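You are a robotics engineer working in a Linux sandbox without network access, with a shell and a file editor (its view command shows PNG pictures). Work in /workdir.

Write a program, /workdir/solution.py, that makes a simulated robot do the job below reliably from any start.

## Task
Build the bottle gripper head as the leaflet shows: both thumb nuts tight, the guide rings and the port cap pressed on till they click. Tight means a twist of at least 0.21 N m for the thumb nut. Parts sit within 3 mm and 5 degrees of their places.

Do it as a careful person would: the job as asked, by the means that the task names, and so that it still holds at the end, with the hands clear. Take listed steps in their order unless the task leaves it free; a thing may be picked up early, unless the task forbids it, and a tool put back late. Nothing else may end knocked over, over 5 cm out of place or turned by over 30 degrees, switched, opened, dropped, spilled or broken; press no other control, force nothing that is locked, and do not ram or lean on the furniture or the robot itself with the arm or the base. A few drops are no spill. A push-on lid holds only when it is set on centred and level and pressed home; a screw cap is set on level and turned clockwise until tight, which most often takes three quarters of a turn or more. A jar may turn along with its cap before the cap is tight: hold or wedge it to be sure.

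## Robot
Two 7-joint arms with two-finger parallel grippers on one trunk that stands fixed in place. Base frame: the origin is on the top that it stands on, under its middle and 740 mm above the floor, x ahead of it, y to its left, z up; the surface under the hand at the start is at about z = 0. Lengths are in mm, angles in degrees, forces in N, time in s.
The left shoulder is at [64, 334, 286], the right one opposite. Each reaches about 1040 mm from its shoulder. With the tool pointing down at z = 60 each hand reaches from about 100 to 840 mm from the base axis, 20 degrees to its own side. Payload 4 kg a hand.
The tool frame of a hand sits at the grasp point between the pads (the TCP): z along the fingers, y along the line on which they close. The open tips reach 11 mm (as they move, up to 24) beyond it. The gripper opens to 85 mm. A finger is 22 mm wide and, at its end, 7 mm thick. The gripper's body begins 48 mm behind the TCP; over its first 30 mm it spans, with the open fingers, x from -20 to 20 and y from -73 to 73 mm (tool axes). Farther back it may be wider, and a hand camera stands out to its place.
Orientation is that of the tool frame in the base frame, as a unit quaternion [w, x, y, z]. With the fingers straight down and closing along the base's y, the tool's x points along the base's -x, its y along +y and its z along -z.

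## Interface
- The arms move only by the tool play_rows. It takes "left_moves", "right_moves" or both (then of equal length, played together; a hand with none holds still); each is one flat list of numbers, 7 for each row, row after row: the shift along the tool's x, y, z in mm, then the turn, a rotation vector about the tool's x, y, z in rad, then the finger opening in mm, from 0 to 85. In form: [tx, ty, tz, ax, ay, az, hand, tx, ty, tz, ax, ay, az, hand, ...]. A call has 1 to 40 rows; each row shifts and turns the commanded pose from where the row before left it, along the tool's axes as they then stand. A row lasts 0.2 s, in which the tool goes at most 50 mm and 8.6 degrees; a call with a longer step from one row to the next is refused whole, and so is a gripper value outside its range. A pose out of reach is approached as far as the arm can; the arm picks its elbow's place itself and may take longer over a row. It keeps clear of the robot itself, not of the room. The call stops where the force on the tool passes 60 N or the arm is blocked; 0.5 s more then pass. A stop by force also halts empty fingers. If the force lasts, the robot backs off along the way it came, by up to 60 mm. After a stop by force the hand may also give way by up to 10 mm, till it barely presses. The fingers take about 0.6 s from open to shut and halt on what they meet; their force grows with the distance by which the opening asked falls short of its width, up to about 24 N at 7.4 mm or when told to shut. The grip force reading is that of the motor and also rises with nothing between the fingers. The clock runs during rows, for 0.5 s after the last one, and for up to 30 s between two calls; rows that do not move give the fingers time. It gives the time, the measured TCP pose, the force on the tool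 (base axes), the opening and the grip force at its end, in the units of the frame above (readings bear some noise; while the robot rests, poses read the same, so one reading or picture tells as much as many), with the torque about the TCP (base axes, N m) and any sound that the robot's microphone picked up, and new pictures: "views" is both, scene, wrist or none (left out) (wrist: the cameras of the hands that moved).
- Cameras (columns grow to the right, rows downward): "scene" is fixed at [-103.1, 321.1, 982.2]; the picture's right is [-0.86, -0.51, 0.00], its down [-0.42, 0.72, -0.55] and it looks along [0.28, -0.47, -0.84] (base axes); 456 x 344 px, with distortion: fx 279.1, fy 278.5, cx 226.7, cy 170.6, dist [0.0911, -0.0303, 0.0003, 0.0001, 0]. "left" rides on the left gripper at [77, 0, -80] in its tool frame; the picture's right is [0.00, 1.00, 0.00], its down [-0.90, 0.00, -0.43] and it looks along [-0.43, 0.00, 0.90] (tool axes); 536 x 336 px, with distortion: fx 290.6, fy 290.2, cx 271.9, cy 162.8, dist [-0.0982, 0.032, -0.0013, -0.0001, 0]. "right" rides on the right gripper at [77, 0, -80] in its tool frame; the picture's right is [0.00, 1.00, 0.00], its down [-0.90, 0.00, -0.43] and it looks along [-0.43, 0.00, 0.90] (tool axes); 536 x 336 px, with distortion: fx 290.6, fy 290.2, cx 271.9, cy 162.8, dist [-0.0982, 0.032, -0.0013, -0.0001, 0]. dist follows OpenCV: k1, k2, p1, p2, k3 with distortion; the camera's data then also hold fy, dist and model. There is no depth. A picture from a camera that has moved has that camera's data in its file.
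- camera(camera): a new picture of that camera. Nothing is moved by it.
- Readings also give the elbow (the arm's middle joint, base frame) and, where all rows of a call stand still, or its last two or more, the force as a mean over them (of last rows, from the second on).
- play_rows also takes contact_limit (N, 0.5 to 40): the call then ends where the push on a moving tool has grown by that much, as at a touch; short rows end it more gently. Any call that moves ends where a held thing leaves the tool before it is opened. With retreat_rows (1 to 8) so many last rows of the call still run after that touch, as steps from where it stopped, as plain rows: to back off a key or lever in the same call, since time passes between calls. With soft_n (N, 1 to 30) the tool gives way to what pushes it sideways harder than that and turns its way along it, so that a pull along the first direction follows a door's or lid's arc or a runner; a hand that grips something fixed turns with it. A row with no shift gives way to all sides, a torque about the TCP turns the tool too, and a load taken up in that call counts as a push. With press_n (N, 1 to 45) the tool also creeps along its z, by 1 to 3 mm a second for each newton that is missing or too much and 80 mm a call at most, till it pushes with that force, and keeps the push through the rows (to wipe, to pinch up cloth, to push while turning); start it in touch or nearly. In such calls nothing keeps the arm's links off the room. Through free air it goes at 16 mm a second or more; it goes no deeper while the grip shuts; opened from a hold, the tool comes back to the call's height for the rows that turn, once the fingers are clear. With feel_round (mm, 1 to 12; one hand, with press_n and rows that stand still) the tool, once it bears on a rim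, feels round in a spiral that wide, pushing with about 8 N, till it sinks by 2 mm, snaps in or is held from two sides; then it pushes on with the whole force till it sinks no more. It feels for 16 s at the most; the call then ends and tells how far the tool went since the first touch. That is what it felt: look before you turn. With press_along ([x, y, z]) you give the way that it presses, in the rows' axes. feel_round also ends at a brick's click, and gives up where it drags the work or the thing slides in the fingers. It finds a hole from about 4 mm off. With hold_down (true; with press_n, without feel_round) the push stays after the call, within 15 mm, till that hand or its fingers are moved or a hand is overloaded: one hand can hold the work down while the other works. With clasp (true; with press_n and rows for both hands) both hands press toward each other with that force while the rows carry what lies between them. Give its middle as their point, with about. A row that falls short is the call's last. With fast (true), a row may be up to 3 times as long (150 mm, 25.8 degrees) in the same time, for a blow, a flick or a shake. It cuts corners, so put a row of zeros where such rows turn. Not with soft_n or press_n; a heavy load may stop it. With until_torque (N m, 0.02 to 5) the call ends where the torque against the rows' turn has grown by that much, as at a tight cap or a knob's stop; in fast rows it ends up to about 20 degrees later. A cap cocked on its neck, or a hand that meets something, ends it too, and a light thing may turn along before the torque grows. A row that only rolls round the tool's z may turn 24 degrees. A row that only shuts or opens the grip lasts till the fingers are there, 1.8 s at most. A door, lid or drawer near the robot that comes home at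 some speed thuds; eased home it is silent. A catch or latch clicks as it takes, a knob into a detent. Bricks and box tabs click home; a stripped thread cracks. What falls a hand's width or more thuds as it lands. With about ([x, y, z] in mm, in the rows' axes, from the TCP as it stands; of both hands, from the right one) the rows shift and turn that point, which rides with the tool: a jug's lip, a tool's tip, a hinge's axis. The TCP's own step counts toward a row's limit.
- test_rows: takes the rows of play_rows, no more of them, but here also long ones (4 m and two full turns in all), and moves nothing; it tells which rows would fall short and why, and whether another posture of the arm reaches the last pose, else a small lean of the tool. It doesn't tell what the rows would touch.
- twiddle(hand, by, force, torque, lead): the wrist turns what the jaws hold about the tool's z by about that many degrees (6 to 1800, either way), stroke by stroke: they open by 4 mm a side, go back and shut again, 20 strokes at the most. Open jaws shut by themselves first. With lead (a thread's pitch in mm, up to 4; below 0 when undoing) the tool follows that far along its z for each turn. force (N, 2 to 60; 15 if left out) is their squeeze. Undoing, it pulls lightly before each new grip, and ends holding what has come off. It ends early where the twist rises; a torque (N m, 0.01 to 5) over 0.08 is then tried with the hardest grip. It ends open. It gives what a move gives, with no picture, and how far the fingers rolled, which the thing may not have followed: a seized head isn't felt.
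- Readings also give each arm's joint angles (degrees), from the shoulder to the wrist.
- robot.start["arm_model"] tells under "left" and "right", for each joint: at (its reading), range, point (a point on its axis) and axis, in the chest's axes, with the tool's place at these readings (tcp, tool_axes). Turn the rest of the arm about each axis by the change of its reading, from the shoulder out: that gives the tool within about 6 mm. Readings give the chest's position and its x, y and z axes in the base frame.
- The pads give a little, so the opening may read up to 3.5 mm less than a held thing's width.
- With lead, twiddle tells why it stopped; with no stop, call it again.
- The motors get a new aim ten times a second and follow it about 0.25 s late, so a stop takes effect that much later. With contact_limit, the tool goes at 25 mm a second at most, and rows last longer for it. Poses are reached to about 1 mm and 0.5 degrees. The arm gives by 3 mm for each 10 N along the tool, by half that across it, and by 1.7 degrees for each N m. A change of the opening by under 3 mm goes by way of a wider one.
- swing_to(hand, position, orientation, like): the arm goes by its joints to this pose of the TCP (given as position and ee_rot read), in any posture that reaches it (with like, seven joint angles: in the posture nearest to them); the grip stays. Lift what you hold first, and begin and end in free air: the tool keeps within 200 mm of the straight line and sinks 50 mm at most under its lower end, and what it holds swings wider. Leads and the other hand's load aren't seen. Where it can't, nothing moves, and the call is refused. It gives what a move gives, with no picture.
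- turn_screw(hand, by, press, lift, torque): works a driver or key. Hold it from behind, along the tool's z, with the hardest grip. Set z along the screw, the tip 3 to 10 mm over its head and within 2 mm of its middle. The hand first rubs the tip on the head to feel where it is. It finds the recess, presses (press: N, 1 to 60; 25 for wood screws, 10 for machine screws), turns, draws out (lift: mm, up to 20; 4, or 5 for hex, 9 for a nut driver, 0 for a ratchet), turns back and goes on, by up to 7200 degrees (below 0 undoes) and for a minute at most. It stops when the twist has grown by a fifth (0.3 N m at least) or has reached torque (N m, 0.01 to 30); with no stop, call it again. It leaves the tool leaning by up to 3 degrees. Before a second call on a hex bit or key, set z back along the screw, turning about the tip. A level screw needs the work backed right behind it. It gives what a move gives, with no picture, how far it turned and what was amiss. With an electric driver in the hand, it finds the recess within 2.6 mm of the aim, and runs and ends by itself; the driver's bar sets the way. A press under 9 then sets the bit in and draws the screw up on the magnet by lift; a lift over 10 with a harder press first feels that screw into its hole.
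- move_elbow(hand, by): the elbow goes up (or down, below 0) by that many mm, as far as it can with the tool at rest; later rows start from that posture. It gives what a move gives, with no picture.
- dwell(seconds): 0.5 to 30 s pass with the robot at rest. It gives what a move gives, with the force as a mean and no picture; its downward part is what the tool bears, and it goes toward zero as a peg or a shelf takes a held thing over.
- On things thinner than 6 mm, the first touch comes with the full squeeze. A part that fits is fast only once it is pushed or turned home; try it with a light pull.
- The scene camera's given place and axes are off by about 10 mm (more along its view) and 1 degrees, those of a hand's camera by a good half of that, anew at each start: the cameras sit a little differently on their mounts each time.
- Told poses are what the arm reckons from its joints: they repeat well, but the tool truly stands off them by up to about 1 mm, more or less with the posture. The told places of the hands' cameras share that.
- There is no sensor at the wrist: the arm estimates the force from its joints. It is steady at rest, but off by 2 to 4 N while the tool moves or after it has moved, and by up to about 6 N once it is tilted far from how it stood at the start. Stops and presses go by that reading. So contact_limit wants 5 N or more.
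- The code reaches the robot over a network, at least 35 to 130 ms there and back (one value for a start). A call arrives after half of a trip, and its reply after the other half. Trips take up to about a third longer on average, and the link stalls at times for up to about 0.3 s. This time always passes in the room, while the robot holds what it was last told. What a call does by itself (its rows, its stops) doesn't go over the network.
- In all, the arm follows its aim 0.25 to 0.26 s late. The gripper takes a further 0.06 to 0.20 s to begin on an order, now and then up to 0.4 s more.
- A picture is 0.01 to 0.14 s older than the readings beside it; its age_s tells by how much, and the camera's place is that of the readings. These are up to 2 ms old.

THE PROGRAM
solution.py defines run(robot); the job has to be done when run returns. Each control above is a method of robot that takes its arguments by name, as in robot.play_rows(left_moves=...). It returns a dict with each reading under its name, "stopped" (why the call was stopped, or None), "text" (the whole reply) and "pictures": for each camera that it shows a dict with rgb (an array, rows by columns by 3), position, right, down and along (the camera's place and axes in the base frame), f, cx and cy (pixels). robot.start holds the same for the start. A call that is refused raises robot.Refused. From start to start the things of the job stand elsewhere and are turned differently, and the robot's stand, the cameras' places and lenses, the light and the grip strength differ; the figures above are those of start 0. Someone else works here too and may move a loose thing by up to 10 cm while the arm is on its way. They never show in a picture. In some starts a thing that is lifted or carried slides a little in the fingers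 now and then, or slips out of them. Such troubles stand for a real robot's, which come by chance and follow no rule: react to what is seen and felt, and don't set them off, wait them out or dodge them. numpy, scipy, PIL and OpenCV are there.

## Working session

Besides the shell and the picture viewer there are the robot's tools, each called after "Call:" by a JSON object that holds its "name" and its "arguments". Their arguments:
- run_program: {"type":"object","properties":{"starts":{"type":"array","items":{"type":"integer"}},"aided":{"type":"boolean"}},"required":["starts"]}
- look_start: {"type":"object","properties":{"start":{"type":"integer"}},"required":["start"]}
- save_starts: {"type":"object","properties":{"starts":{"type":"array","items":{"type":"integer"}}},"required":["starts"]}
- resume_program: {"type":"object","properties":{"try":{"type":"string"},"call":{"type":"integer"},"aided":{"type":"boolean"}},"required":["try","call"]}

Start 0 reads:
t: 0.0
left_position: [456.6, -54.3, 378.1]
left_ee_rot: [0.0, 0.0, 1.0, 0.0]
left_ft_force: [0.0, 0.0, 0.0]
left_ft_torque: [0.0, 0.0, 0.0]
left_grip_width: 85.3
left_finger_force: 0.0
left_joint angles: [45.9, 35.2, 4.9, 44.0, -2.8, 100.8, 137.6]
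left_elbow: [232.9, 158.9, 629.0]
right_position: [435.1, -643.8, 310.9]
right_ee_rot: [0.001, 0.0, 1.0, 0.0]
right_ft_force: [0.0, 0.0, 0.0]
right_ft_torque: [0.0, 0.0, 0.0]
right_grip_width: 85.3
right_finger_force: 0.0
right_joint angles: [-27.3, 25.4, 20.9, 74.1, -8.9, 82.0, -132.5]
right_elbow: [220.1, -419.1, 664.9]
chest position: [-0.1, 0.0, 286.1]
chest axes: [[1.0, -0.0002, 0.0], [0.0002, 1.0, 0.0], [0.0, 0.0, 1.0]]
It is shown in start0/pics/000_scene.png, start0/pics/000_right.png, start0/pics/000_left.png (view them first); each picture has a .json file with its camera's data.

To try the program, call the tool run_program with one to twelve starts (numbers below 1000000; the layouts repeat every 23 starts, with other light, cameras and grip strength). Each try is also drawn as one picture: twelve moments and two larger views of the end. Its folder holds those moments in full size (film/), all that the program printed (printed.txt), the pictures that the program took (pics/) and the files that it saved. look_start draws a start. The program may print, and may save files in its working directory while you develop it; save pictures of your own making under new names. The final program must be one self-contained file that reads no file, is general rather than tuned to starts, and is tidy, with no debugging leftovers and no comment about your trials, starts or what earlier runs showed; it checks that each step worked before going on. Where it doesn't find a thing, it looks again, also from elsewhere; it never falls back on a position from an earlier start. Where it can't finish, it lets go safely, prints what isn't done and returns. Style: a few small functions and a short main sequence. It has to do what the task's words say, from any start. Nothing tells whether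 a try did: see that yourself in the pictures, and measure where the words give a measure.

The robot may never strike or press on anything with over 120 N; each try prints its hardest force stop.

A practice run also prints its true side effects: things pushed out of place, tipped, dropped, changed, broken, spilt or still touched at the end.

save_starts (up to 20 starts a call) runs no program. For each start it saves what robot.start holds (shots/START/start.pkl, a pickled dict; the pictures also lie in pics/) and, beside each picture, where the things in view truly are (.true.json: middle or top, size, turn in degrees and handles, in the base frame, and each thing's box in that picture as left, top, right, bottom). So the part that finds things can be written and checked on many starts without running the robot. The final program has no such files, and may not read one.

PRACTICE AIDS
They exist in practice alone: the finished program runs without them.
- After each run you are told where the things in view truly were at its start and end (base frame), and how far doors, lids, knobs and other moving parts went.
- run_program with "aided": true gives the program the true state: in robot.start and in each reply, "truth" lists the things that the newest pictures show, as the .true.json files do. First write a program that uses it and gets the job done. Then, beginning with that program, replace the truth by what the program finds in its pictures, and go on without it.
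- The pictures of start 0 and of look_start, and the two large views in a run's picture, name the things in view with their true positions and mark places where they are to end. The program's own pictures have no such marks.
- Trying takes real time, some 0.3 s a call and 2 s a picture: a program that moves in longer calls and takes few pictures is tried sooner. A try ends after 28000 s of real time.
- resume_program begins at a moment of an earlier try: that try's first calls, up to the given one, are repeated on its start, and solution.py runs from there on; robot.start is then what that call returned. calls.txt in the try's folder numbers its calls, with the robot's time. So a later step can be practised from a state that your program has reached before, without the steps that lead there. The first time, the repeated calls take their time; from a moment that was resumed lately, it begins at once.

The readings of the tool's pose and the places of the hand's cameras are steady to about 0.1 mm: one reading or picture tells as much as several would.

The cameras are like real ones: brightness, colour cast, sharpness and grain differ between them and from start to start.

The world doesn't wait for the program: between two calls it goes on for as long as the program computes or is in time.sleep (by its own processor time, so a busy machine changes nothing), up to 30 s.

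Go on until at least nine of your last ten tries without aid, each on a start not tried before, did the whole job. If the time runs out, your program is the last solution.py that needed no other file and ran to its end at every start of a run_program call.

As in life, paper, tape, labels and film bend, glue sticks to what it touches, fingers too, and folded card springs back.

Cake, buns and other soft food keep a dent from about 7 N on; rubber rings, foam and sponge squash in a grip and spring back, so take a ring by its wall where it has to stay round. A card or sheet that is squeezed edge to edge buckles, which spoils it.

```bash
cd /workdir; ls -laR . | head -60; cat start0/pics/*.json; nproc; free -g
```

```text
.:
total 16
drwxr-xr-x  4 agent agent 4096 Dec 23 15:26 .
drwxr-xr-x 22 root  root  4096 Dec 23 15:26 ..
drwxr-xr-x  2 agent agent 4096 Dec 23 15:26 pics
drwxr-xr-x  3 agent agent 4096 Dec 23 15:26 start0

./pics:
total 8
drwxr-xr-x 2 agent agent 4096 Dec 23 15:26 .
drwxr-xr-x 4 agent agent 4096 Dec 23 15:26 ..

./start0:
total 12
drwxr-xr-x 3 agent agent 4096 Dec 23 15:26 .
drwxr-xr-x 4 agent agent 4096 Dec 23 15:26 ..
drwxr-xr-x 2 agent agent 4096 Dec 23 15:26 pics

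./start0/pics:
total 764
drwxr-xr-x 2 agent agent   4096 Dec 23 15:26 .
drwxr-xr-x 3 agent agent   4096 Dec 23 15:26 ..
-rw-r--r-- 1 agent agent    271 Jan  1  1970 000_left.json
-rw-r--r-- 1 agent agent 279571 Jan  1  1970 000_left.png
-rw-r--r-- 1 agent agent    270 Jan  1  1970 000_right.json
-rw-r--r-- 1 agent agent 207634 Jan  1  1970 000_right.png
-rw-r--r-- 1 agent agent    274 Jan  1  1970 000_scene.json
-rw-r--r-- 1 agent agent 267871 Jan  1  1970 000_scene.png
{"position": [379.4, -54.3, 457.9], "right": [-0.0004, 1.0, 0.0005], "down": [0.9013, 0.0002, 0.4331], "along": [0.4331, 0.0006, -0.9013], "f": 290.6, "cx": 271.9, "cy": 162.8, "fy": 290.2, "dist": [-0.0982, 0.032, -0.0013, -0.0001, 0], "model": "radial", "age_s": 0.046}{"position": [358.3, -643.6, 390.3], "right": [-0.0011, 1.0, 0.0003], "down": [0.901, 0.0009, 0.4337], "along": [0.4337, 0.0007, -0.901], "f": 290.6, "cx": 271.9, "cy": 162.8, "fy": 290.2, "dist": [-0.0982, 0.032, -0.0013, -0.0001, 0], "model": "radial", "age_s": 0.032}{"position": [-103.1, 321.1, 982.2], "right": [-0.8629, -0.5053, 0.0], "down": [-0.4224, 0.7214, -0.5487], "along": [0.2773, -0.4735, -0.836], "f": 279.1, "cx": 226.7, "cy": 170.6, "fy": 278.5, "dist": [0.0911, -0.0303, 0.0003, 0.0001, 0], "model": "radial", "age_s": 0.104}2
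               total        used        free      shared  buff/cache   available
Mem:               3           0           3           0           0           3
Swap:              0           0           0
```

View /workdir/start0/pics/000_scene.png

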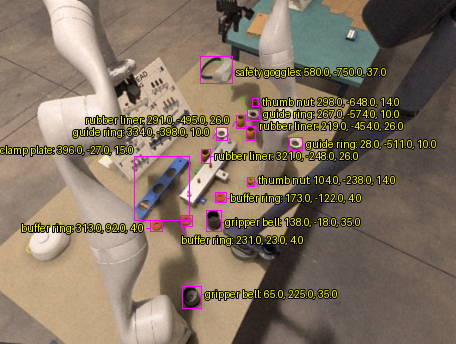

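View /workdir/start0/pics/000_right.png

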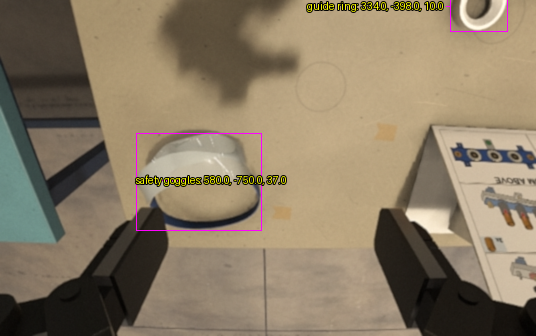

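View /workdir/start0/pics/000_left.png

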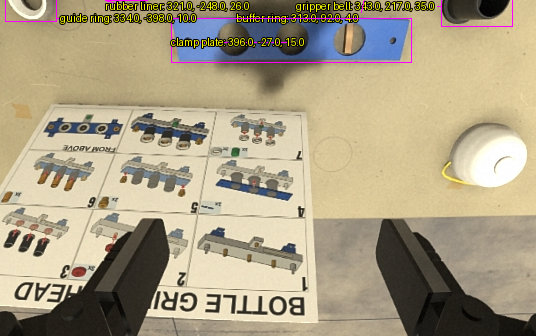

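Call:
{"name": "save_starts", "arguments": {"starts": [0,1,2,3,4,5,6,7,8,9,10,11,12,13,14,15,16,17,18,19]}}

```text
shots/0: start.pkl, pics/000_scene.true.json, pics/000_right.true.json, pics/000_left.true.json
shots/1: start.pkl, pics/000_scene.true.json, pics/000_right.true.json, pics/000_left.true.json
shots/2: start.pkl, pics/000_scene.true.json, pics/000_right.true.json, pics/000_left.true.json
shots/3: start.pkl, pics/000_scene.true.json, pics/000_right.true.json, pics/000_left.true.json
shots/4: start.pkl, pics/000_scene.true.json, pics/000_right.true.json, pics/000_left.true.json
shots/5: start.pkl, pics/000_scene.true.json, pics/000_right.true.json, pics/000_left.true.json
shots/6: start.pkl, pics/000_scene.true.json, pics/000_right.true.json, pics/000_left.true.json
shots/7: start.pkl, pics/000_scene.true.json, pics/000_right.true.json, pics/000_left.true.json
shots/8: start.pkl, pics/000_scene.true.json, pics/000_right.true.json, pics/000_left.true.json
shots/9: start.pkl, pics/000_scene.true.json, pics/000_right.true.json, pics/000_left.true.json
shots/10: start.pkl, pics/000_scene.true.json, pics/000_right.true.json, pics/000_left.true.json
shots/11: start.pkl, pics/000_scene.true.json, pics/000_right.true.json, pics/000_left.true.json
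shots/12: start.pkl, pics/000_scene.true.json, pics/000_right.true.json, pics/000_left.true.json
shots/13: start.pkl, pics/000_scene.true.json, pics/000_right.true.json, pics/000_left.true.json
shots/14: start.pkl, pics/000_scene.true.json, pics/000_right.true.json, pics/000_left.true.json
shots/15: start.pkl, pics/000_scene.true.json, pics/000_right.true.json, pics/000_left.true.json
shots/16: start.pkl, pics/000_scene.true.json, pics/000_right.true.json, pics/000_left.true.json
shots/17: start.pkl, pics/000_scene.true.json, pics/000_right.true.json, pics/000_left.true.json
shots/18: start.pkl, pics/000_scene.true.json, pics/000_right.true.json, pics/000_left.true.json
shots/19: start.pkl, pics/000_scene.true.json, pics/000_right.true.json, pics/000_left.true.json
```

Call:
{"name": "look_start", "arguments": {"start": 1}}

```text
t: 0.0
left_position: [457.6, 411.7, 360.1]
left_ee_rot: [-0.001, 0.0, 1.0, 0.0]
left_ft_force: [0.0, 0.0, 0.0]
left_ft_torque: [0.0, 0.0, 0.0]
left_grip_width: 85.0
left_finger_force: 0.0
left_joint angles: [8.7, 13.1, 26.9, 82.8, -5.9, 85.6, -161.9]
left_elbow: [158.0, 320.8, 695.1]
right_position: [372.9, -49.4, 311.1]
right_ee_rot: [-0.001, 0.0, 1.0, -0.001]
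right_ft_force: [0.0, 0.0, 0.0]
right_ft_torque: [0.0, 0.0, 0.0]
right_grip_width: 85.0
right_finger_force: 0.2
right_joint angles: [35.5, 16.1, -8.3, 86.9, 2.3, 77.3, 135.9]
right_elbow: [158.0, -267.1, 690.0]
chest position: [0.0, 0.1, 285.8]
chest axes: [[1.0, -0.0002, 0.0], [0.0002, 1.0, 0.0], [0.0, 0.0, 1.0]]
pictures: runs/002_start1/pics/000_scene.png, runs/002_start1/pics/000_right.png, runs/002_start1/pics/000_left.png
```

```bash
cd /workdir; ls shots/0 shots/0/pics; cat shots/0/pics/*.true.json; python3 -c "
import pickle
d=pickle.load(open('shots/0/start.pkl','rb'))
for k,v in d.items():
    if k=='pictures':
        for c,p in v.items(): print(c,{a:(b if a!='rgb' else b.shape) for a,b in p.items()})
    else: print(k,repr(v))
"; python3 -V; pip list 2>/dev/null
```

```text
shots/0:
pics
start.pkl

shots/0/pics:
000_left.json
000_left.png
000_left.true.json
000_right.json
000_right.png
000_right.true.json
000_scene.json
000_scene.png
000_scene.true.json
{"time_s": 0.0, "things": [{"name": "buffer ring", "centre": [173.0, -122.0, 4.0], "size": [40.0, 38.0, 8.0], "yaw": -61.0, "tilt": 0, "foot_top_z": [0.0, 8.0]}, {"name": "gripper bell", "centre": [343.0, 217.0, 35.0], "size": [55.0, 55.0, 70.0], "yaw": 120.0, "tilt": 0, "foot_top_z": [0.0, 70.0], "box": [441, -16, 512, 26]}, {"name": "rubber liner", "centre": [321.0, -248.0, 26.0], "size": [37.0, 37.0, 51.0], "yaw": -112.0, "tilt": 0, "foot_top_z": [0.0, 51.0], "box": [105, -17, 147, 0]}, {"name": "buffer ring", "centre": [313.0, 92.0, 4.0], "size": [40.0, 38.0, 8.0], "yaw": 6.0, "tilt": 0, "foot_top_z": [0.0, 8.0], "box": [365, -18, 394, -7]}, {"name": "gripper bell", "centre": [65.0, 225.0, 35.0], "size": [55.0, 55.0, 70.0], "yaw": 95.0, "tilt": 0, "foot_top_z": [0.0, 70.0]}, {"name": "rubber liner", "centre":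 [291.0, -495.0, 26.0], "size": [37.0, 37.0, 51.0], "yaw": -10.0, "tilt": 0, "foot_top_z": [0.0, 51.0]}, {"name": "buffer ring", "centre": [231.0, 23.0, 4.0], "size": [40.0, 38.0, 8.0], "yaw": -177.0, "tilt": 0, "foot_top_z": [0.0, 8.0]}, {"name": "gripper bell", "centre": [138.0, -18.0, 35.0], "size": [55.0, 55.0, 70.0], "yaw": 40.0, "tilt": 0, "foot_top_z": [0.0, 70.0]}, {"name": "rubber liner", "centre": [219.0, -454.0, 26.0], "size": [37.0, 37.0, 51.0], "yaw": 164.0, "tilt": 0, "foot_top_z": [0.0, 51.0]}, {"name": "clamp plate", "centre": [396.0, -27.0, 15.0], "size": [330.0, 58.0, 6.0], "yaw": -90.0, "tilt": 13, "foot_top_z": [0.0, 30.0], "box": [171, 18, 411, 62]}, {"name": "guide ring", "centre": [267.0, -574.0, 10.0], "size": [55.0, 55.0, 20.0], "yaw": 57.0, "tilt": 0, "foot_top_z": [0.0, 20.0]}, {"name": "guide ring", "centre": [334.0, -398.0, 10.0], "size": [55.0, 55.0, 20.0], "yaw": 3.0, "tilt": 0, "foot_top_z": [0.0, 20.0], "box": [5, -14, 56, 21]}, {"name": "guide ring", "centre": [28.0, -511.0, 10.0], "size": [55.0, 55.0, 20.0], "yaw": 109.0, "tilt": 0, "foot_top_z": [0.0, 20.0]}, {"name": "thumb nut", "centre": [104.0, -238.0, 14.0], "size": [28.0, 28.0, 28.0], "yaw": 46.0, "tilt": 0, "foot_top_z": [0.0, 28.0]}, {"name": "thumb nut", "centre": [298.0, -648.0, 14.0], "size": [28.0, 28.0, 28.0], "yaw": 166.0, "tilt": 0, "foot_top_z": [0.0, 28.0]}, {"name": "safety goggles", "centre": [580.0, -750.0, 37.0], "size": [164.0, 159.0, 76.0], "yaw": -75.0, "tilt": 1, "foot_top_z": [-1.0, 76.0]}]}{"time_s": 0.0, "things": [{"name": "buffer ring", "centre": [173.0, -122.0, 4.0], "size": [40.0, 38.0, 8.0], "yaw": -61.0, "tilt": 0, "foot_top_z": [0.0, 8.0]}, {"name": "gripper bell", "centre": [343.0, 217.0, 35.0], "size": [55.0, 55.0, 70.0], "yaw": 120.0, "tilt": 0, "foot_top_z":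 [0.0, 70.0]}, {"name": "rubber liner", "centre": [321.0, -248.0, 26.0], "size": [37.0, 37.0, 51.0], "yaw": -112.0, "tilt": 0, "foot_top_z": [0.0, 51.0]}, {"name": "buffer ring", "centre": [313.0, 92.0, 4.0], "size": [40.0, 38.0, 8.0], "yaw": 6.0, "tilt": 0, "foot_top_z": [0.0, 8.0]}, {"name": "gripper bell", "centre": [65.0, 225.0, 35.0], "size": [55.0, 55.0, 70.0], "yaw": 95.0, "tilt": 0, "foot_top_z": [0.0, 70.0]}, {"name": "rubber liner", "centre": [291.0, -495.0, 26.0], "size": [37.0, 37.0, 51.0], "yaw": -10.0, "tilt": 0, "foot_top_z": [0.0, 51.0]}, {"name": "buffer ring", "centre": [231.0, 23.0, 4.0], "size": [40.0, 38.0, 8.0], "yaw": -177.0, "tilt": 0, "foot_top_z": [0.0, 8.0]}, {"name": "gripper bell", "centre": [138.0, -18.0, 35.0], "size": [55.0, 55.0, 70.0], "yaw": 40.0, "tilt": 0, "foot_top_z": [0.0, 70.0]}, {"name": "rubber liner", "centre": [219.0, -454.0, 26.0], "size": [37.0, 37.0, 51.0], "yaw": 164.0, "tilt": 0, "foot_top_z": [0.0, 51.0]}, {"name": "clamp plate", "centre": [396.0, -27.0, 15.0], "size": [330.0, 58.0, 6.0], "yaw": -90.0, "tilt": 13, "foot_top_z": [0.0, 30.0]}, {"name": "guide ring", "centre": [267.0, -574.0, 10.0], "size": [55.0, 55.0, 20.0], "yaw": 57.0, "tilt": 0, "foot_top_z": [0.0, 20.0]}, {"name": "guide ring", "centre": [334.0, -398.0, 10.0], "size": [55.0, 55.0, 20.0], "yaw": 3.0, "tilt": 0, "foot_top_z": [0.0, 20.0], "box": [450, -15, 507, 31]}, {"name": "guide ring", "centre": [28.0, -511.0, 10.0], "size": [55.0, 55.0, 20.0], "yaw": 109.0, "tilt": 0, "foot_top_z": [0.0, 20.0]}, {"name": "thumb nut", "centre": [104.0, -238.0, 14.0], "size": [28.0, 28.0, 28.0], "yaw": 46.0, "tilt": 0, "foot_top_z": [0.0, 28.0]}, {"name": "thumb nut", "centre": [298.0, -648.0, 14.0], "size": [28.0, 28.0, 28.0], "yaw": 166.0, "tilt": 0, "foot_top_z":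 [0.0, 28.0]}, {"name": "safety goggles", "centre": [580.0, -750.0, 37.0], "size": [164.0, 159.0, 76.0], "yaw": -75.0, "tilt": 1, "foot_top_z": [-1.0, 76.0], "box": [136, 133, 261, 230]}]}{"time_s": 0.0, "things": [{"name": "buffer ring", "centre": [173.0, -122.0, 4.0], "size": [40.0, 38.0, 8.0], "yaw": -61.0, "tilt": 0, "foot_top_z": [0.0, 8.0], "box": [215, 192, 226, 202]}, {"name": "gripper bell", "centre": [343.0, 217.0, 35.0], "size": [55.0, 55.0, 70.0], "yaw": 120.0, "tilt": 0, "foot_top_z": [0.0, 70.0]}, {"name": "rubber liner", "centre": [321.0, -248.0, 26.0], "size": [37.0, 37.0, 51.0], "yaw": -112.0, "tilt": 0, "foot_top_z": [0.0, 51.0], "box": [201, 149, 210, 163]}, {"name": "buffer ring", "centre": [313.0, 92.0, 4.0], "size": [40.0, 38.0, 8.0], "yaw": 6.0, "tilt": 0, "foot_top_z": [0.0, 8.0], "box": [150, 220, 162, 231]}, {"name": "gripper bell", "centre": [65.0, 225.0, 35.0], "size": [55.0, 55.0, 70.0], "yaw": 95.0, "tilt": 0, "foot_top_z": [0.0, 70.0], "box": [182, 286, 201, 308]}, {"name": "rubber liner", "centre": [291.0, -495.0, 26.0], "size": [37.0, 37.0, 51.0], "yaw": -10.0, "tilt": 0, "foot_top_z": [0.0, 51.0], "box": [236, 115, 245, 128]}, {"name": "buffer ring", "centre": [231.0, 23.0, 4.0], "size": [40.0, 38.0, 8.0], "yaw": -177.0, "tilt": 0, "foot_top_z": [0.0, 8.0], "box": [181, 215, 192, 226]}, {"name": "gripper bell", "centre": [138.0, -18.0, 35.0], "size": [55.0, 55.0, 70.0], "yaw": 40.0, "tilt": 0, "foot_top_z": [0.0, 70.0], "box": [206, 210, 221, 231]}, {"name": "rubber liner", "centre": [219.0, -454.0, 26.0], "size": [37.0, 37.0, 51.0], "yaw": 164.0, "tilt": 0, "foot_top_z": [0.0, 51.0], "box": [246, 126, 255, 140]}, {"name": "clamp plate", "centre": [396.0, -27.0, 15.0], "size": [330.0, 58.0, 6.0], "yaw": -90.0, "tilt": 13, "foot_top_z": [0.0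, 30.0], "box": [134, 156, 189, 220]}, {"name": "guide ring", "centre": [267.0, -574.0, 10.0], "size": [55.0, 55.0, 20.0], "yaw": 57.0, "tilt": 0, "foot_top_z": [0.0, 20.0], "box": [247, 109, 259, 120]}, {"name": "guide ring", "centre": [334.0, -398.0, 10.0], "size": [55.0, 55.0, 20.0], "yaw": 3.0, "tilt": 0, "foot_top_z": [0.0, 20.0], "box": [216, 127, 227, 140]}, {"name": "guide ring", "centre": [28.0, -511.0, 10.0], "size": [55.0, 55.0, 20.0], "yaw": 109.0, "tilt": 0, "foot_top_z": [0.0, 20.0], "box": [289, 137, 302, 150]}, {"name": "thumb nut", "centre": [104.0, -238.0, 14.0], "size": [28.0, 28.0, 28.0], "yaw": 46.0, "tilt": 0, "foot_top_z": [0.0, 28.0], "box": [247, 177, 254, 186]}, {"name": "thumb nut", "centre": [298.0, -648.0, 14.0], "size": [28.0, 28.0, 28.0], "yaw": 166.0, "tilt": 0, "foot_top_z": [0.0, 28.0], "box": [252, 98, 258, 106]}, {"name": "safety goggles", "centre": [580.0, -750.0, 37.0], "size": [164.0, 159.0, 76.0], "yaw": -75.0, "tilt": 1, "foot_top_z": [-1.0, 76.0], "box": [200, 56, 232, 83]}]}stopped None
text 't: 0.0\nleft_position: [456.6, -54.3, 378.1]\nleft_ee_rot: [0.0, 0.0, 1.0, 0.0]\nleft_ft_force: [0.0, 0.0, 0.0]\nleft_ft_torque: [0.0, 0.0, 0.0]\nleft_grip_width: 85.3\nleft_finger_force: 0.0\nleft_joint angles: [45.9, 35.2, 4.9, 44.0, -2.8, 100.8, 137.6]\nleft_elbow: [232.9, 158.9, 629.0]\nright_position: [435.1, -643.8, 310.9]\nright_ee_rot: [0.001, 0.0, 1.0, 0.0]\nright_ft_force: [0.0, 0.0, 0.0]\nright_ft_torque: [0.0, 0.0, 0.0]\nright_grip_width: 85.3\nright_finger_force: 0.0\nright_joint angles: [-27.3, 25.4, 20.9, 74.1, -8.9, 82.0, -132.5]\nright_elbow: [220.1, -419.1, 664.9]\nchest position: [-0.1, 0.0, 286.1]\nchest axes: [[1.0, -0.0002, 0.0], [0.0002, 1.0, 0.0], [0.0, 0.0, 1.0]]'
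t 0.0
left_position [456.6, -54.3, 378.1]
left_ee_rot [0.0, 0.0, 1.0, 0.0]
left_ft_force [0.0, 0.0, 0.0]
left_ft_torque [0.0, 0.0, 0.0]
left_grip_width 85.3
left_finger_force 0.0
left_joint angles [45.9, 35.2, 4.9, 44.0, -2.8, 100.8, 137.6]
left_elbow [232.9, 158.9, 629.0]
right_position [435.1, -643.8, 310.9]
right_ee_rot [0.001, 0.0, 1.0, 0.0]
right_ft_force [0.0, 0.0, 0.0]
right_ft_torque [0.0, 0.0, 0.0]
right_grip_width 85.3
right_finger_force 0.0
right_joint angles [-27.3, 25.4, 20.9, 74.1, -8.9, 82.0, -132.5]
right_elbow [220.1, -419.1, 664.9]
chest position [-0.1, 0.0, 286.1]
chest axes [[1.0, -0.0002, 0.0], [0.0002, 1.0, 0.0], [0.0, 0.0, 1.0]]
scene {'position': array([-103.1,  321.1,  982.2]), 'right': array([-0.8629, -0.5053,  0.    ]), 'down': array([-0.4224,  0.7214, -0.5487]), 'along': array([ 0.2773, -0.4735, -0.836 ]), 'f': 279.1, 'cx': 226.7, 'cy': 170.6, 'fy': 278.5, 'dist': array([ 0.0911, -0.0303,  0.0003,  0.0001,  0.    ]), 'model': 'radial', 'age_s': 0.104, 'rgb': (344, 456, 3)}
right {'position': array([ 358.3, -643.6,  390.3]), 'right': array([-1.1e-03,  1.0e+00,  3.0e-04]), 'down': array([9.010e-01, 9.000e-04, 4.337e-01]), 'along': array([ 4.337e-01,  7.000e-04, -9.010e-01]), 'f': 290.6, 'cx': 271.9, 'cy': 162.8, 'fy': 290.2, 'dist': array([-0.0982,  0.032 , -0.0013, -0.0001,  0.    ]), 'model': 'radial', 'age_s': 0.032, 'rgb': (336, 536, 3)}
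left {'position': array([379.4, -54.3, 457.9]), 'right': array([-4.e-04,  1.e+00,  5.e-04]), 'down': array([9.013e-01, 2.000e-04, 4.331e-01]), 'along': array([ 4.331e-01,  6.000e-04, -9.013e-01]), 'f': 290.6, 'cx': 271.9, 'cy': 162.8, 'fy': 290.2, 'dist': array([-0.0982,  0.032 , -0.0013, -0.0001,  0.    ]), 'model': 'radial', 'age_s': 0.046, 'rgb': (336, 536, 3)}
arm_model {'left': {'at': [45.89, 35.24, 4.87, 44.04, -2.85, 100.8, 137.58], 'range': [[-175.0, 175.0], [-126.0, 126.0], [-175.0, 175.0], [2.0, 145.0], [-175.0, 175.0], [-117.0, 117.0], [-175.0, 175.0]], 'point': [[60.0, 330.0, -128.3], [63.9, 333.7, 0.0], [152.9, 251.0, 171.9], [233.2, 159.1, 343.4], [380.0, 16.2, 382.1], [456.7, -54.1, 401.9], [456.6, -54.2, 234.5]], 'axis': [[0.0, 0.0, -1.0], [0.718, 0.6961, 0.0], [0.4017, -0.4143, 0.8167], [0.6671, 0.7434, 0.049], [0.7249, -0.6629, 0.1873], [0.6748, 0.738, 0.0002], [0.0001, 0.0002, -1.0]], 'slides': [False, False, False, False, False, False, False], 'tcp': [456.6, -54.2, 92.4], 'tool_axes': [[-1.0, 0.0003, -0.0001], [0.0003, 1.0, 0.0002], [0.0001, 0.0002, -1.0]]}, 'right': {'at': [-27.25, 25.42, 20.87, 74.1, -8.94, 82.01, -132.49], 'range': [[-175.0, 175.0], [-126.0, 126.0], [-175.0, 175.0], [2.0, 145.0], [-175.0, 175.0], [-117.0, 117.0], [-175.0, 175.0]], 'point': [[60.0, -330.0, -128.3], [57.5, -334.8, 0.0], [134.9, -381.8, 190.0], [219.8, -418.8, 379.1], [363.8, -566.6, 349.3], [434.8, -643.9, 334.6], [435.1, -643.7, 167.2]], 'axis': [[0.0, 0.0, 1.0], [0.4579, 0.889, 0.0], [-0.3817, 0.1966, -0.9032], [0.7139, 0.6833, -0.153], [-0.6692, 0.7301, 0.1383], [0.7373, 0.6756, 0.0009], [-0.0011, -0.0002, 1.0]], 'slides': [False, False, False, False, False, False, False], 'tcp': [435.3, -643.7, 25.1], 'tool_axes': [[-1.0, -0.0001, -0.0011], [-0.0001, 1.0, 0.0002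], [0.0011, 0.0002, -1.0]]}}
Python 3.13.15
```

View /workdir/runs/002_start1/pics/000_scene.png

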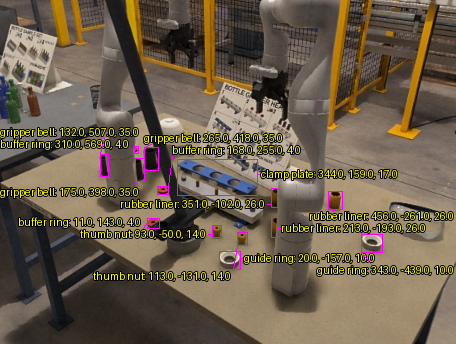

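View /workdir/runs/002_start1/pics/000_right.png

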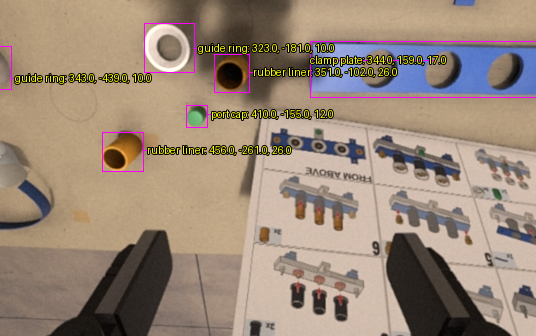

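```bash
cd /workdir; mkdir -p dev view; python3 -c "
import pickle, numpy as np, cv2, json
for part in range(2):
    ims=[]
    for s in range(part*12,min(20,part*12+12)):
        d=pickle.load(open(f'shots/{s}/start.pkl','rb'))
        p=d['pictures']['scene']
        im=p['rgb'][:,:,::-1].copy()
        print(s, p['position'], p['rgb'].shape, p['f'], d['left_position'], d['right_position'], d['pictures']['left']['f'], d['pictures']['left']['rgb'].shape)
        im=cv2.resize(im,(456,344))
        cv2.putText(im,str(s),(5,20),0,0.7,(0,255,255),2)
        ims.append(im)
    while len(ims)<12: ims.append(np.zeros_like(ims[0]))
    cv2.imwrite(f'view/scenes{part}.png',np.vstack([np.hstack(ims[i*4:i*4+4]) for i in range(3)]))
"; python3 -c "
import json
for s in range(20):
    t=json.load(open(f'/workdir/shots/{s}/pics/000_scene.true.json'))['things']
    print(s)
    for n in sorted(set(x['name'] for x in t)):
        print('   ',n,[(x['centre'],x['tilt'])+((x['yaw'],x['foot_top_z']) if n=='clamp plate' else ()) for x in t if x['name']==n], [x['size'] for x in t if x['name']==n][0])
"
```

```text
0 [-103.1  321.1  982.2] (344, 456, 3) 279.1 [456.6, -54.3, 378.1] [435.1, -643.8, 310.9] 290.6 (336, 536, 3)
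1 [-769.8 -756.8  894.2] (344, 456, 3) 458.8 [457.6, 411.7, 360.1] [372.9, -49.4, 311.1] 290.6 (336, 536, 3)
2 [-362.9  361.3  649.5] (344, 456, 3) 357.7 [459.0, -10.6, 378.6] [453.8, -483.7, 353.9] 290.6 (336, 536, 3)
3 [ -346.4 -1121.7  1498.9] (344, 456, 3) 458.8 [429.6, 163.7, 309.8] [500.1, -213.3, 282.9] 290.6 (336, 536, 3)
4 [-377.4 1319.5 1505.3] (344, 456, 3) 458.8 [465.0, 532.7, 289.1] [376.6, 2.1, 371.9] 290.6 (336, 536, 3)
5 [-271.2  317.9 1519.4] (344, 456, 3) 458.8 [431.7, 455.1, 365.1] [376.2, 7.4, 280.3] 290.6 (336, 536, 3)
6 [ -465.5 -1280.2   906.1] (344, 456, 3) 458.8 [458.6, -29.2, 378.7] [206.6, -781.7, 301.2] 290.6 (336, 536, 3)
7 [1099.9  333.   909.8] (344, 456, 3) 358.0 [489.6, 311.5, 296.0] [360.9, -107.2, 364.6] 290.6 (336, 536, 3)
8 [1381.4 -509.8  957.4] (344, 456, 3) 458.8 [405.4, 216.7, 356.9] [498.7, -335.4, 243.9] 290.6 (336, 536, 3)
9 [-207.4 -336.9  991.9] (344, 456, 3) 330.3 [412.2, 481.7, 320.2] [372.9, 51.1, 351.3] 290.6 (336, 536, 3)
10 [-176.2  598.9  772.3] (344, 456, 3) 338.7 [443.2, 124.7, 295.3] [416.8, -194.4, 336.3] 290.6 (336, 536, 3)
11 [-323.7 -962.2 1062.6] (344, 456, 3) 458.8 [536.9, 84.9, 332.7] [436.0, -324.9, 275.7] 290.6 (336, 536, 3)
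12 [-109.5 -727.1  818.9] (344, 456, 3) 338.9 [366.6, 83.8, 343.0] [453.9, -298.8, 281.2] 290.6 (336, 536, 3)
13 [-464.6  674.7  738. ] (344, 456, 3) 416.9 [382.4, 496.4, 309.6] [376.0, 3.2, 357.9] 290.6 (336, 536, 3)
14 [-188.3 -826.4  787.8] (344, 456, 3) 347.2 [457.0, -51.6, 377.9] [392.4, -545.4, 312.7] 290.6 (336, 536, 3)
15 [-256.6  512.4 1185.9] (344, 456, 3) 439.3 [541.0, 49.3, 314.3] [432.3, -329.3, 281.4] 290.6 (336, 536, 3)
16 [-300.8 -855.3  810.3] (344, 456, 3) 322.8 [457.8, -41.6, 378.4] [400.9, -482.0, 366.2] 290.6 (336, 536, 3)
17 [ -66.1 -237.8 1137.2] (344, 456, 3) 268.5 [385.0, 250.6, 347.5] [447.0, -106.7, 305.5] 290.6 (336, 536, 3)
18 [-187.2 -430.7  902.2] (344, 456, 3) 292.5 [434.9, 515.6, 354.3] [374.1, 38.3, 315.2] 290.6 (336, 536, 3)
19 [-103.5 -298.7  977.2] (344, 456, 3) 285.3 [471.1, 501.5, 272.4] [374.6, 42.2, 307.1] 290.6 (336, 536, 3)
0
    buffer ring [([173.0, -122.0, 4.0], 0), ([313.0, 92.0, 4.0], 0), ([231.0, 23.0, 4.0], 0)] [40.0, 38.0, 8.0]
    clamp plate [([396.0, -27.0, 15.0], 13, -90.0, [0.0, 30.0])] [330.0, 58.0, 6.0]
    gripper bell [([343.0, 217.0, 35.0], 0), ([65.0, 225.0, 35.0], 0), ([138.0, -18.0, 35.0], 0)] [55.0, 55.0, 70.0]
    guide ring [([267.0, -574.0, 10.0], 0), ([334.0, -398.0, 10.0], 0), ([28.0, -511.0, 10.0], 0)] [55.0, 55.0, 20.0]
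    rubber liner [([321.0, -248.0, 26.0], 0), ([291.0, -495.0, 26.0], 0), ([219.0, -454.0, 26.0], 0)] [37.0, 37.0, 51.0]
    safety goggles [([580.0, -750.0, 37.0], 1)] [164.0, 159.0, 76.0]
    thumb nut [([104.0, -238.0, 14.0], 0), ([298.0, -648.0, 14.0], 0)] [28.0, 28.0, 28.0]
1
    buffer ring [([11.0, 143.0, 4.0], 0), ([168.0, 255.0, 4.0], 0), ([310.0, 569.0, 4.0], 0)] [40.0, 38.0, 8.0]
    clamp plate [([344.0, 159.0, 17.0], 0, -89.0, [14.0, 20.0])] [330.0, 58.0, 6.0]
    gripper bell [([175.0, 398.0, 35.0], 0), ([265.0, 418.0, 35.0], 0), ([132.0, 507.0, 35.0], 0)] [55.0, 55.0, 70.0]
    guide ring [([20.0, -157.0, 10.0], 0), ([323.0, -181.0, 10.0], 0), ([343.0, -439.0, 10.0], 0)] [55.0, 55.0, 20.0]
    port cap [([410.0, -155.0, 12.0], 0)] [22.0, 22.0, 24.0]
    rubber liner [([351.0, -102.0, 26.0], 0), ([456.0, -261.0, 26.0], 0), ([213.0, -193.0, 26.0], 0)] [37.0, 37.0, 51.0]
    thumb nut [([93.0, -50.0, 14.0], 0), ([113.0, -131.0, 14.0], 0)] [28.0, 28.0, 28.0]
2
    buffer ring [([216.0, 30.0, 4.0], 0), ([122.0, 144.0, 4.0], 0), ([150.0, -104.0, 4.0], 0)] [40.0, 38.0, 8.0]
    clamp plate [([350.0, -179.0, 11.0], 3, -100.0, [0.0, 22.0])] [330.0, 58.0, 6.0]
    gripper bell [([42.0, -97.0, 35.0], 0), ([130.0, 53.0, 35.0], 0), ([389.0, 44.0, 35.0], 0)] [55.0, 55.0, 70.0]
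    guide ring [([136.0, -224.0, 10.0], 0), ([15.0, -659.0, 10.0], 0), ([119.0, -692.0, 10.0], 0)] [55.0, 55.0, 20.0]
    leaflet [([538.0, -212.0, 133.0], 0)] [420.0, 193.0, 265.0]
    port cap [([428.0, -512.0, 12.0], 0)] [22.0, 22.0, 24.0]
    rubber liner [([180.0, -772.0, 26.0], 0), ([197.0, -382.0, 26.0], 0), ([351.0, -672.0, 26.0], 0)] [37.0, 37.0, 51.0]
    thumb nut [([381.0, -381.0, 14.0], 0)] [28.0, 28.0, 28.0]
3
    buffer ring [([180.0, 265.0, 4.0], 0), ([179.0, 398.0, 4.0], 0), ([323.0, -39.0, 4.0], 0)] [40.0, 38.0, 8.0]
    clamp plate [([404.0, 22.0, 17.0], 0, -91.0, [14.0, 20.0])] [330.0, 58.0, 6.0]
    gripper bell [([172.0, -55.0, 35.0], 0), ([209.0, 157.0, 35.0], 0), ([64.0, 115.0, 35.0], 0)] [55.0, 55.0, 70.0]
    guide ring [([217.0, -579.0, 10.0], 0), ([257.0, -305.0, 10.0], 0)] [55.0, 55.0, 20.0]
    leaflet [([555.0, -15.0, 133.0], 0)] [420.0, 193.0, 265.0]
    port cap [([416.0, -347.0, 12.0], 0)] [22.0, 22.0, 24.0]
    rubber liner [([18.0, -476.0, 26.0], 0), ([378.0, -212.0, 26.0], 0), ([373.0, -494.0, 26.0], 0)] [37.0, 37.0, 51.0]
    thumb nut [([192.0, -419.0, 14.0], 0), ([304.0, -471.0, 14.0], 0)] [28.0, 28.0, 28.0]
4
    buffer ring [([329.0, 718.0, 4.0], 0), ([16.0, 621.0, 4.0], 0), ([210.0, 480.0, 4.0], 0)] [40.0, 38.0, 8.0]
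    clamp plate [([352.0, 285.0, 15.0], 11, -102.0, [0.0, 29.0])] [330.0, 58.0, 6.0]
    dust mask [([580.0, 720.0, 32.0], 0)] [122.0, 116.0, 63.0]
    gripper bell [([68.0, 530.0, 35.0], 0), ([390.0, 517.0, 35.0], 0), ([463.0, 621.0, 35.0], 0)] [55.0, 55.0, 70.0]
    guide ring [([429.0, -205.0, 10.0], 0), ([185.0, -307.0, 10.0], 0)] [55.0, 55.0, 20.0]
    leaflet [([592.0, 226.0, 133.0], 0)] [420.0, 193.0, 265.0]
    port cap [([236.0, -99.0, 12.0], 0)] [22.0, 22.0, 24.0]
    rubber liner [([311.0, -107.0, 26.0], 0), ([434.0, -14.0, 26.0], 0), ([365.0, -314.0, 26.0], 0)] [37.0, 37.0, 51.0]
    thumb nut [([372.0, 84.0, 14.0], 0)] [28.0, 28.0, 28.0]
5
    buffer ring [([214.0, 464.0, 4.0], 0), ([302.0, 603.0, 4.0], 0), ([188.0, 597.0, 4.0], 0)] [40.0, 38.0, 8.0]
    clamp plate [([340.0, 380.0, 17.0], 0, -90.0, [14.0, 20.0])] [330.0, 58.0, 6.0]
    gripper bell [([-5.0, 426.0, 35.0], 0), ([380.0, 592.0, 35.0], 0), ([290.0, 769.0, 35.0], 0)] [55.0, 55.0, 70.0]
    guide ring [([353.0, 99.0, 10.0], 0), ([263.0, -238.0, 10.0], 0), ([41.0, 183.0, 10.0], 0)] [55.0, 55.0, 20.0]
    port cap [([251.0, -151.0, 12.0], 0)] [22.0, 22.0, 24.0]
    rubber liner [([323.0, -119.0, 26.0], 0), ([56.0, -193.0, 26.0], 0), ([216.0, -86.0, 26.0], 0)] [37.0, 37.0, 51.0]
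    thumb nut [([297.0, 1.0, 14.0], 0), ([45.0, -106.0, 14.0], 0)] [28.0, 28.0, 28.0]
6
    buffer ring [([374.0, 185.0, 4.0], 0), ([178.0, 21.0, 4.0], 0)] [40.0, 38.0, 8.0]
    clamp plate [([418.0, -160.0, 16.0], 19, -94.0, [0.0, 32.0])] [330.0, 58.0, 6.0]
    dust mask [([580.0, 220.0, 32.0], 0)] [122.0, 116.0, 63.0]
    gripper bell [([331.0, 100.0, 35.0], 0), ([221.0, 93.0, 35.0], 0)] [55.0, 55.0, 70.0]
    guide ring [([193.0, -535.0, 10.0], 0), ([40.0, -652.0, 10.0], 0), ([234.0, -682.0, 10.0], 0)] [55.0, 55.0, 20.0]
    port cap [([320.0, -335.0, 12.0], 0)] [22.0, 22.0, 24.0]
    rubber liner [([160.0, -427.0, 26.0], 0), ([274.0, -798.0, 26.0], 0), ([430.0, -623.0, 26.0], 0)] [37.0, 37.0, 51.0]
    safety goggles [([580.0, -850.0, 37.0], 1)] [164.0, 159.0, 76.0]
    thumb nut [([230.0, -600.0, 14.0], 0), ([400.0, -493.0, 14.0], 0)] [28.0, 28.0, 28.0]
7
    buffer ring [([569.0, 132.0, 4.0], 0), ([722.0, 16.0, 4.0], 0), ([883.0, 22.0, 4.0], 0)] [40.0, 38.0, 8.0]
    clamp plate [([443.0, -102.0, 15.0], 4, 179.0, [0.0, 29.0])] [330.0, 58.0, 6.0]
    gripper bell [([294.0, 138.0, 35.0], 0), ([608.0, 274.0, 35.0], 0), ([757.0, 99.0, 35.0], 0)] [55.0, 55.0, 70.0]
    guide ring [([190.0, 83.0, 10.0], 0), ([306.0, 268.0, 10.0], 0), ([123.0, 255.0, 10.0], 0)] [55.0, 55.0, 20.0]
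    port cap [([97.0, -129.0, 12.0], 0)] [22.0, 22.0, 24.0]
    rubber liner [([412.0, 150.0, 26.0], 0), ([222.0, 191.0, 26.0], 0), ([-95.0, -55.0, 26.0], 0)] [37.0, 37.0, 51.0]
    thumb nut [([406.0, -10.0, 14.0], 0), ([178.0, -135.0, 14.0], 0)] [28.0, 28.0, 28.0]
8
    buffer ring [([115.0, -62.0, 4.0], 0), ([82.0, 42.0, 4.0], 0)] [40.0, 38.0, 8.0]
    clamp plate [([255.0, 85.0, 17.0], 0, -9.0, [14.0, 20.0])] [330.0, 58.0, 6.0]
    gripper bell [([272.0, -273.0, 35.0], 0), ([-119.0, 11.0, 35.0], 0)] [55.0, 55.0, 70.0]
    guide ring [([441.0, -284.0, 10.0], 0), ([731.0, 110.0, 10.0], 0), ([824.0, -24.0, 10.0], 0)] [55.0, 55.0, 20.0]
    leaflet [([344.0, 290.0, 133.0], 0)] [420.0, 193.0, 265.0]
    port cap [([718.0, -42.0, 12.0], 0)] [22.0, 22.0, 24.0]
    rubber liner [([594.0, 135.0, 26.0], 0), ([872.0, 53.0, 26.0], 0), ([662.0, 13.0, 26.0], 0)] [37.0, 37.0, 51.0]
    thumb nut [([678.0, -134.0, 14.0], 0), ([381.0, -188.0, 14.0], 0)] [28.0, 28.0, 28.0]
9
    buffer ring [([155.0, 134.0, 4.0], 0), ([272.0, 475.0, 4.0], 0)] [40.0, 38.0, 8.0]
    clamp plate [([374.0, 347.0, 17.0], 0, -90.0, [14.0, 20.0])] [330.0, 58.0, 6.0]
    dust mask [([580.0, 720.0, 32.0], 0)] [122.0, 116.0, 63.0]
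    gripper bell [([355.0, 654.0, 35.0], 0), ([113.0, 686.0, 35.0], 0), ([167.0, 455.0, 35.0], 0)] [55.0, 55.0, 70.0]
    guide ring [([200.0, 245.0, 10.0], 0), ([44.0, -144.0, 10.0], 0)] [55.0, 55.0, 20.0]
    leaflet [([585.0, 189.0, 133.0], 0)] [420.0, 193.0, 265.0]
    port cap [([312.0, 192.0, 12.0], 0)] [22.0, 22.0, 24.0]
    rubber liner [([379.0, -50.0, 26.0], 0), ([304.0, -157.0, 26.0], 0), ([425.0, -256.0, 26.0], 0)] [37.0, 37.0, 51.0]
    thumb nut [([441.0, 58.0, 14.0], 0), ([269.0, -59.0, 14.0], 0)] [28.0, 28.0, 28.0]
10
    buffer ring [([166.0, 329.0, 4.0], 0), ([129.0, 18.0, 4.0], 0), ([444.0, 267.0, 4.0], 0)] [40.0, 38.0, 8.0]
    clamp plate [([390.0, 24.0, 17.0], 0, -90.0, [14.0, 20.0])] [330.0, 58.0, 6.0]
    gripper bell [([289.0, 143.0, 35.0], 0), ([321.0, 360.0, 35.0], 0)] [55.0, 55.0, 70.0]
    guide ring [([135.0, -216.0, 10.0], 0), ([318.0, -414.0, 10.0], 0), ([232.0, -606.0, 10.0], 0)] [55.0, 55.0, 20.0]
    leaflet [([563.0, -190.0, 133.0], 0)] [420.0, 193.0, 265.0]
    port cap [([317.0, -47.0, 12.0], 0)] [22.0, 22.0, 24.0]
    rubber liner [([169.0, -393.0, 26.0], 0), ([190.0, -480.0, 26.0], 0), ([329.0, -296.0, 26.0], 0)] [37.0, 37.0, 51.0]
    thumb nut [([235.0, -303.0, 14.0], 0), ([201.0, -53.0, 14.0], 0)] [28.0, 28.0, 28.0]
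11
    buffer ring [([121.0, 186.0, 4.0], 0), ([287.0, 327.0, 4.0], 0)] [40.0, 38.0, 8.0]
    clamp plate [([308.0, 20.0, 12.0], 19, -97.0, [0.0, 25.0])] [330.0, 58.0, 6.0]
    gripper bell [([298.0, 414.0, 35.0], 0), ([156.0, 293.0, 35.0], 0)] [55.0, 55.0, 70.0]
    guide ring [([320.0, -236.0, 10.0], 0), ([67.0, -125.0, 10.0], 0), ([145.0, -528.0, 10.0], 0)] [55.0, 55.0, 20.0]
    leaflet [([524.0, -15.0, 133.0], 0)] [420.0, 193.0, 265.0]
    port cap [([173.0, -302.0, 12.0], 0)] [22.0, 22.0, 24.0]
    rubber liner [([132.0, 14.0, 26.0], 0), ([322.0, -524.0, 26.0], 0), ([389.0, -421.0, 26.0], 0)] [37.0, 37.0, 51.0]
    safety goggles [([530.0, -600.0, 37.0], 1)] [164.0, 159.0, 76.0]
    thumb nut [([225.0, -336.0, 14.0], 0), ([404.0, -282.0, 14.0], 0)] [28.0, 28.0, 28.0]
12
    buffer ring [([296.0, 214.0, 4.0], 0), ([146.0, 35.0, 4.0], 0), ([432.0, 271.0, 4.0], 0)] [40.0, 38.0, 8.0]
    clamp plate [([429.0, 1.0, 12.0], 15, -94.0, [0.0, 25.0])] [330.0, 58.0, 6.0]
    gripper bell [([184.0, 301.0, 35.0], 0), ([167.0, 410.0, 35.0], 0)] [55.0, 55.0, 70.0]
    guide ring [([177.0, -431.0, 10.0], 0), ([377.0, -351.0, 10.0], 0), ([309.0, -469.0, 10.0], 0)] [55.0, 55.0, 20.0]
    leaflet [([592.0, -31.0, 133.0], 0)] [420.0, 193.0, 265.0]
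    port cap [([172.0, -291.0, 12.0], 0)] [22.0, 22.0, 24.0]
    rubber liner [([9.0, -450.0, 26.0], 0), ([52.0, -234.0, 26.0], 0), ([450.0, -431.0, 26.0], 0)] [37.0, 37.0, 51.0]
    thumb nut [([435.0, -261.0, 14.0], 0), ([511.0, -432.0, 14.0], 0)] [28.0, 28.0, 28.0]
13
    buffer ring [([-1.0, 159.0, 4.0], 0), ([360.0, 468.0, 4.0], 0), ([456.0, 399.0, 4.0], 0)] [40.0, 38.0, 8.0]
    clamp plate [([352.0, 245.0, 12.0], 3, -103.0, [0.0, 23.0])] [330.0, 58.0, 6.0]
    dust mask [([580.0, 620.0, 32.0], 0)] [122.0, 116.0, 63.0]
    gripper bell [([166.0, 392.0, 35.0], 0), ([166.0, 497.0, 35.0], 0), ([480.0, 501.0, 35.0], 0)] [55.0, 55.0, 70.0]
    guide ring [([399.0, -13.0, 10.0], 0), ([336.0, -322.0, 10.0], 0), ([282.0, -121.0, 10.0], 0)] [55.0, 55.0, 20.0]
    port cap [([376.0, -166.0, 12.0], 0)] [22.0, 22.0, 24.0]
    rubber liner [([487.0, -130.0, 26.0], 0), ([195.0, -313.0, 26.0], 0)] [37.0, 37.0, 51.0]
    thumb nut [([250.0, 305.0, 14.0], 0), ([206.0, 60.0, 14.0], 0)] [28.0, 28.0, 28.0]
14
    buffer ring [([95.0, 57.0, 4.0], 0), ([320.0, -5.0, 4.0], 0), ([180.0, 135.0, 4.0], 0)] [40.0, 38.0, 8.0]
    clamp plate [([426.0, -47.0, 15.0], 13, -98.0, [0.0, 29.0])] [330.0, 58.0, 6.0]
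    gripper bell [([259.0, 81.0, 35.0], 0), ([139.0, -20.0, 35.0], 0), ([59.0, 190.0, 35.0], 0)] [55.0, 55.0, 70.0]
    guide ring [([135.0, -456.0, 10.0], 0), ([262.0, -455.0, 10.0], 0), ([151.0, -578.0, 10.0], 0)] [55.0, 55.0, 20.0]
    leaflet [([600.0, -248.0, 133.0], 0)] [420.0, 193.0, 265.0]
    port cap [([259.0, -525.0, 12.0], 0)] [22.0, 22.0, 24.0]
    rubber liner [([216.0, -359.0, 26.0], 0), ([233.0, -643.0, 26.0], 0)] [37.0, 37.0, 51.0]
    thumb nut [([451.0, -438.0, 14.0], 0), ([435.0, -495.0, 14.0], 0)] [28.0, 28.0, 28.0]
15
    buffer ring [([413.0, 226.0, 4.0], 0), ([309.0, 36.0, 4.0], 0), ([56.0, 229.0, 4.0], 0)] [40.0, 38.0, 8.0]
    clamp plate [([371.0, -117.0, 16.0], 12, -97.0, [0.0, 31.0])] [330.0, 58.0, 6.0]
    gripper bell [([109.0, -91.0, 35.0], 0), ([262.0, 116.0, 35.0], 0), ([113.0, 91.0, 35.0], 0)] [55.0, 55.0, 70.0]
    guide ring [([226.0, -534.0, 10.0], 0), ([292.0, -445.0, 10.0], 0)] [55.0, 55.0, 20.0]
    leaflet [([579.0, -200.0, 133.0], 0)] [420.0, 193.0, 265.0]
    port cap [([189.0, -386.0, 12.0], 0)] [22.0, 22.0, 24.0]
    rubber liner [([452.0, -589.0, 26.0], 0), ([213.0, -455.0, 26.0], 0), ([420.0, -414.0, 26.0], 0)] [37.0, 37.0, 51.0]
    thumb nut [([399.0, -355.0, 14.0], 0), ([171.0, -280.0, 14.0], 0)] [28.0, 28.0, 28.0]
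16
    buffer ring [([505.0, -29.0, 4.0], 0), ([165.0, -37.0, 4.0], 0)] [40.0, 38.0, 8.0]
    clamp plate [([385.0, -166.0, 17.0], 0, -88.0, [14.0, 20.0])] [330.0, 58.0, 6.0]
    dust mask [([580.0, 220.0, 32.0], 0)] [122.0, 116.0, 63.0]
    gripper bell [([411.0, 85.0, 35.0], 0), ([277.0, 34.0, 35.0], 0), ([188.0, 210.0, 35.0], 0)] [55.0, 55.0, 70.0]
    guide ring [([64.0, -434.0, 10.0], 0), ([321.0, -514.0, 10.0], 0), ([100.0, -701.0, 10.0], 0)] [55.0, 55.0, 20.0]
    leaflet [([560.0, -321.0, 133.0], 0)] [420.0, 193.0, 265.0]
    port cap [([405.0, -597.0, 12.0], 0)] [22.0, 22.0, 24.0]
    rubber liner [([333.0, -646.0, 26.0], 0), ([217.0, -759.0, 26.0], 0), ([490.0, -668.0, 26.0], 0)] [37.0, 37.0, 51.0]
    thumb nut [([167.0, -687.0, 14.0], 0)] [28.0, 28.0, 28.0]
17
    buffer ring [([233.0, 518.0, 4.0], 0), ([458.0, 489.0, 4.0], 0), ([186.0, 245.0, 4.0], 0)] [40.0, 38.0, 8.0]
    clamp plate [([386.0, 120.0, 17.0], 0, -93.0, [14.0, 20.0])] [330.0, 58.0, 6.0]
    gripper bell [([252.0, 319.0, 35.0], 0), ([150.0, 425.0, 35.0], 0), ([163.0, 154.0, 35.0], 0)] [55.0, 55.0, 70.0]
    guide ring [([106.0, -205.0, 10.0], 0), ([264.0, -478.0, 10.0], 0)] [55.0, 55.0, 20.0]
    leaflet [([573.0, 67.0, 133.0], 0)] [420.0, 193.0, 265.0]
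    port cap [([354.0, -331.0, 12.0], 0)] [22.0, 22.0, 24.0]
    rubber liner [([424.0, -224.0, 26.0], 0), ([381.0, -158.0, 26.0], 0), ([216.0, -66.0, 26.0], 0)] [37.0, 37.0, 51.0]
    thumb nut [([332.0, -250.0, 14.0], 0), ([109.0, -72.0, 14.0], 0)] [28.0, 28.0, 28.0]
18
    buffer ring [([154.0, 276.0, 4.0], 0), ([331.0, 263.0, 4.0], 0), ([327.0, 428.0, 4.0], 0)] [40.0, 38.0, 8.0]
    clamp plate [([390.0, 330.0, 17.0], 0, -90.0, [14.0, 20.0])] [330.0, 58.0, 6.0]
    gripper bell [([260.0, 610.0, 35.0], 0), ([406.0, 593.0, 35.0], 0), ([113.0, 654.0, 35.0], 0)] [55.0, 55.0, 70.0]
    guide ring [([152.0, 147.0, 10.0], 0), ([378.0, -53.0, 10.0], 0), ([115.0, -218.0, 10.0], 0)] [55.0, 55.0, 20.0]
    port cap [([381.0, -210.0, 12.0], 0)] [22.0, 22.0, 24.0]
    rubber liner [([359.0, 107.0, 26.0], 0), ([401.0, -289.0, 26.0], 0), ([235.0, -164.0, 26.0], 0)] [37.0, 37.0, 51.0]
    thumb nut [([402.0, 31.0, 14.0], 0), ([142.0, 55.0, 14.0], 0)] [28.0, 28.0, 28.0]
19
    buffer ring [([326.0, 360.0, 4.0], 0), ([240.0, 588.0, 4.0], 0), ([471.0, 473.0, 4.0], 0)] [40.0, 38.0, 8.0]
    clamp plate [([390.0, 330.0, 17.0], 0, -90.0, [14.0, 20.0])] [330.0, 58.0, 6.0]
    gripper bell [([139.0, 412.0, 35.0], 0), ([273.0, 470.0, 35.0], 0), ([363.0, 652.0, 35.0], 0)] [55.0, 55.0, 70.0]
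    guide ring [([103.0, 57.0, 10.0], 0), ([285.0, -191.0, 10.0], 0), ([105.0, -218.0, 10.0], 0)] [55.0, 55.0, 20.0]
    port cap [([393.0, 4.0, 12.0], 0)] [22.0, 22.0, 24.0]
    rubber liner [([387.0, -65.0, 26.0], 0), ([271.0, -82.0, 26.0], 0), ([187.0, -165.0, 26.0], 0)] [37.0, 37.0, 51.0]
    thumb nut [([305.0, -3.0, 14.0], 0), ([185.0, 154.0, 14.0], 0)] [28.0, 28.0, 28.0]
```

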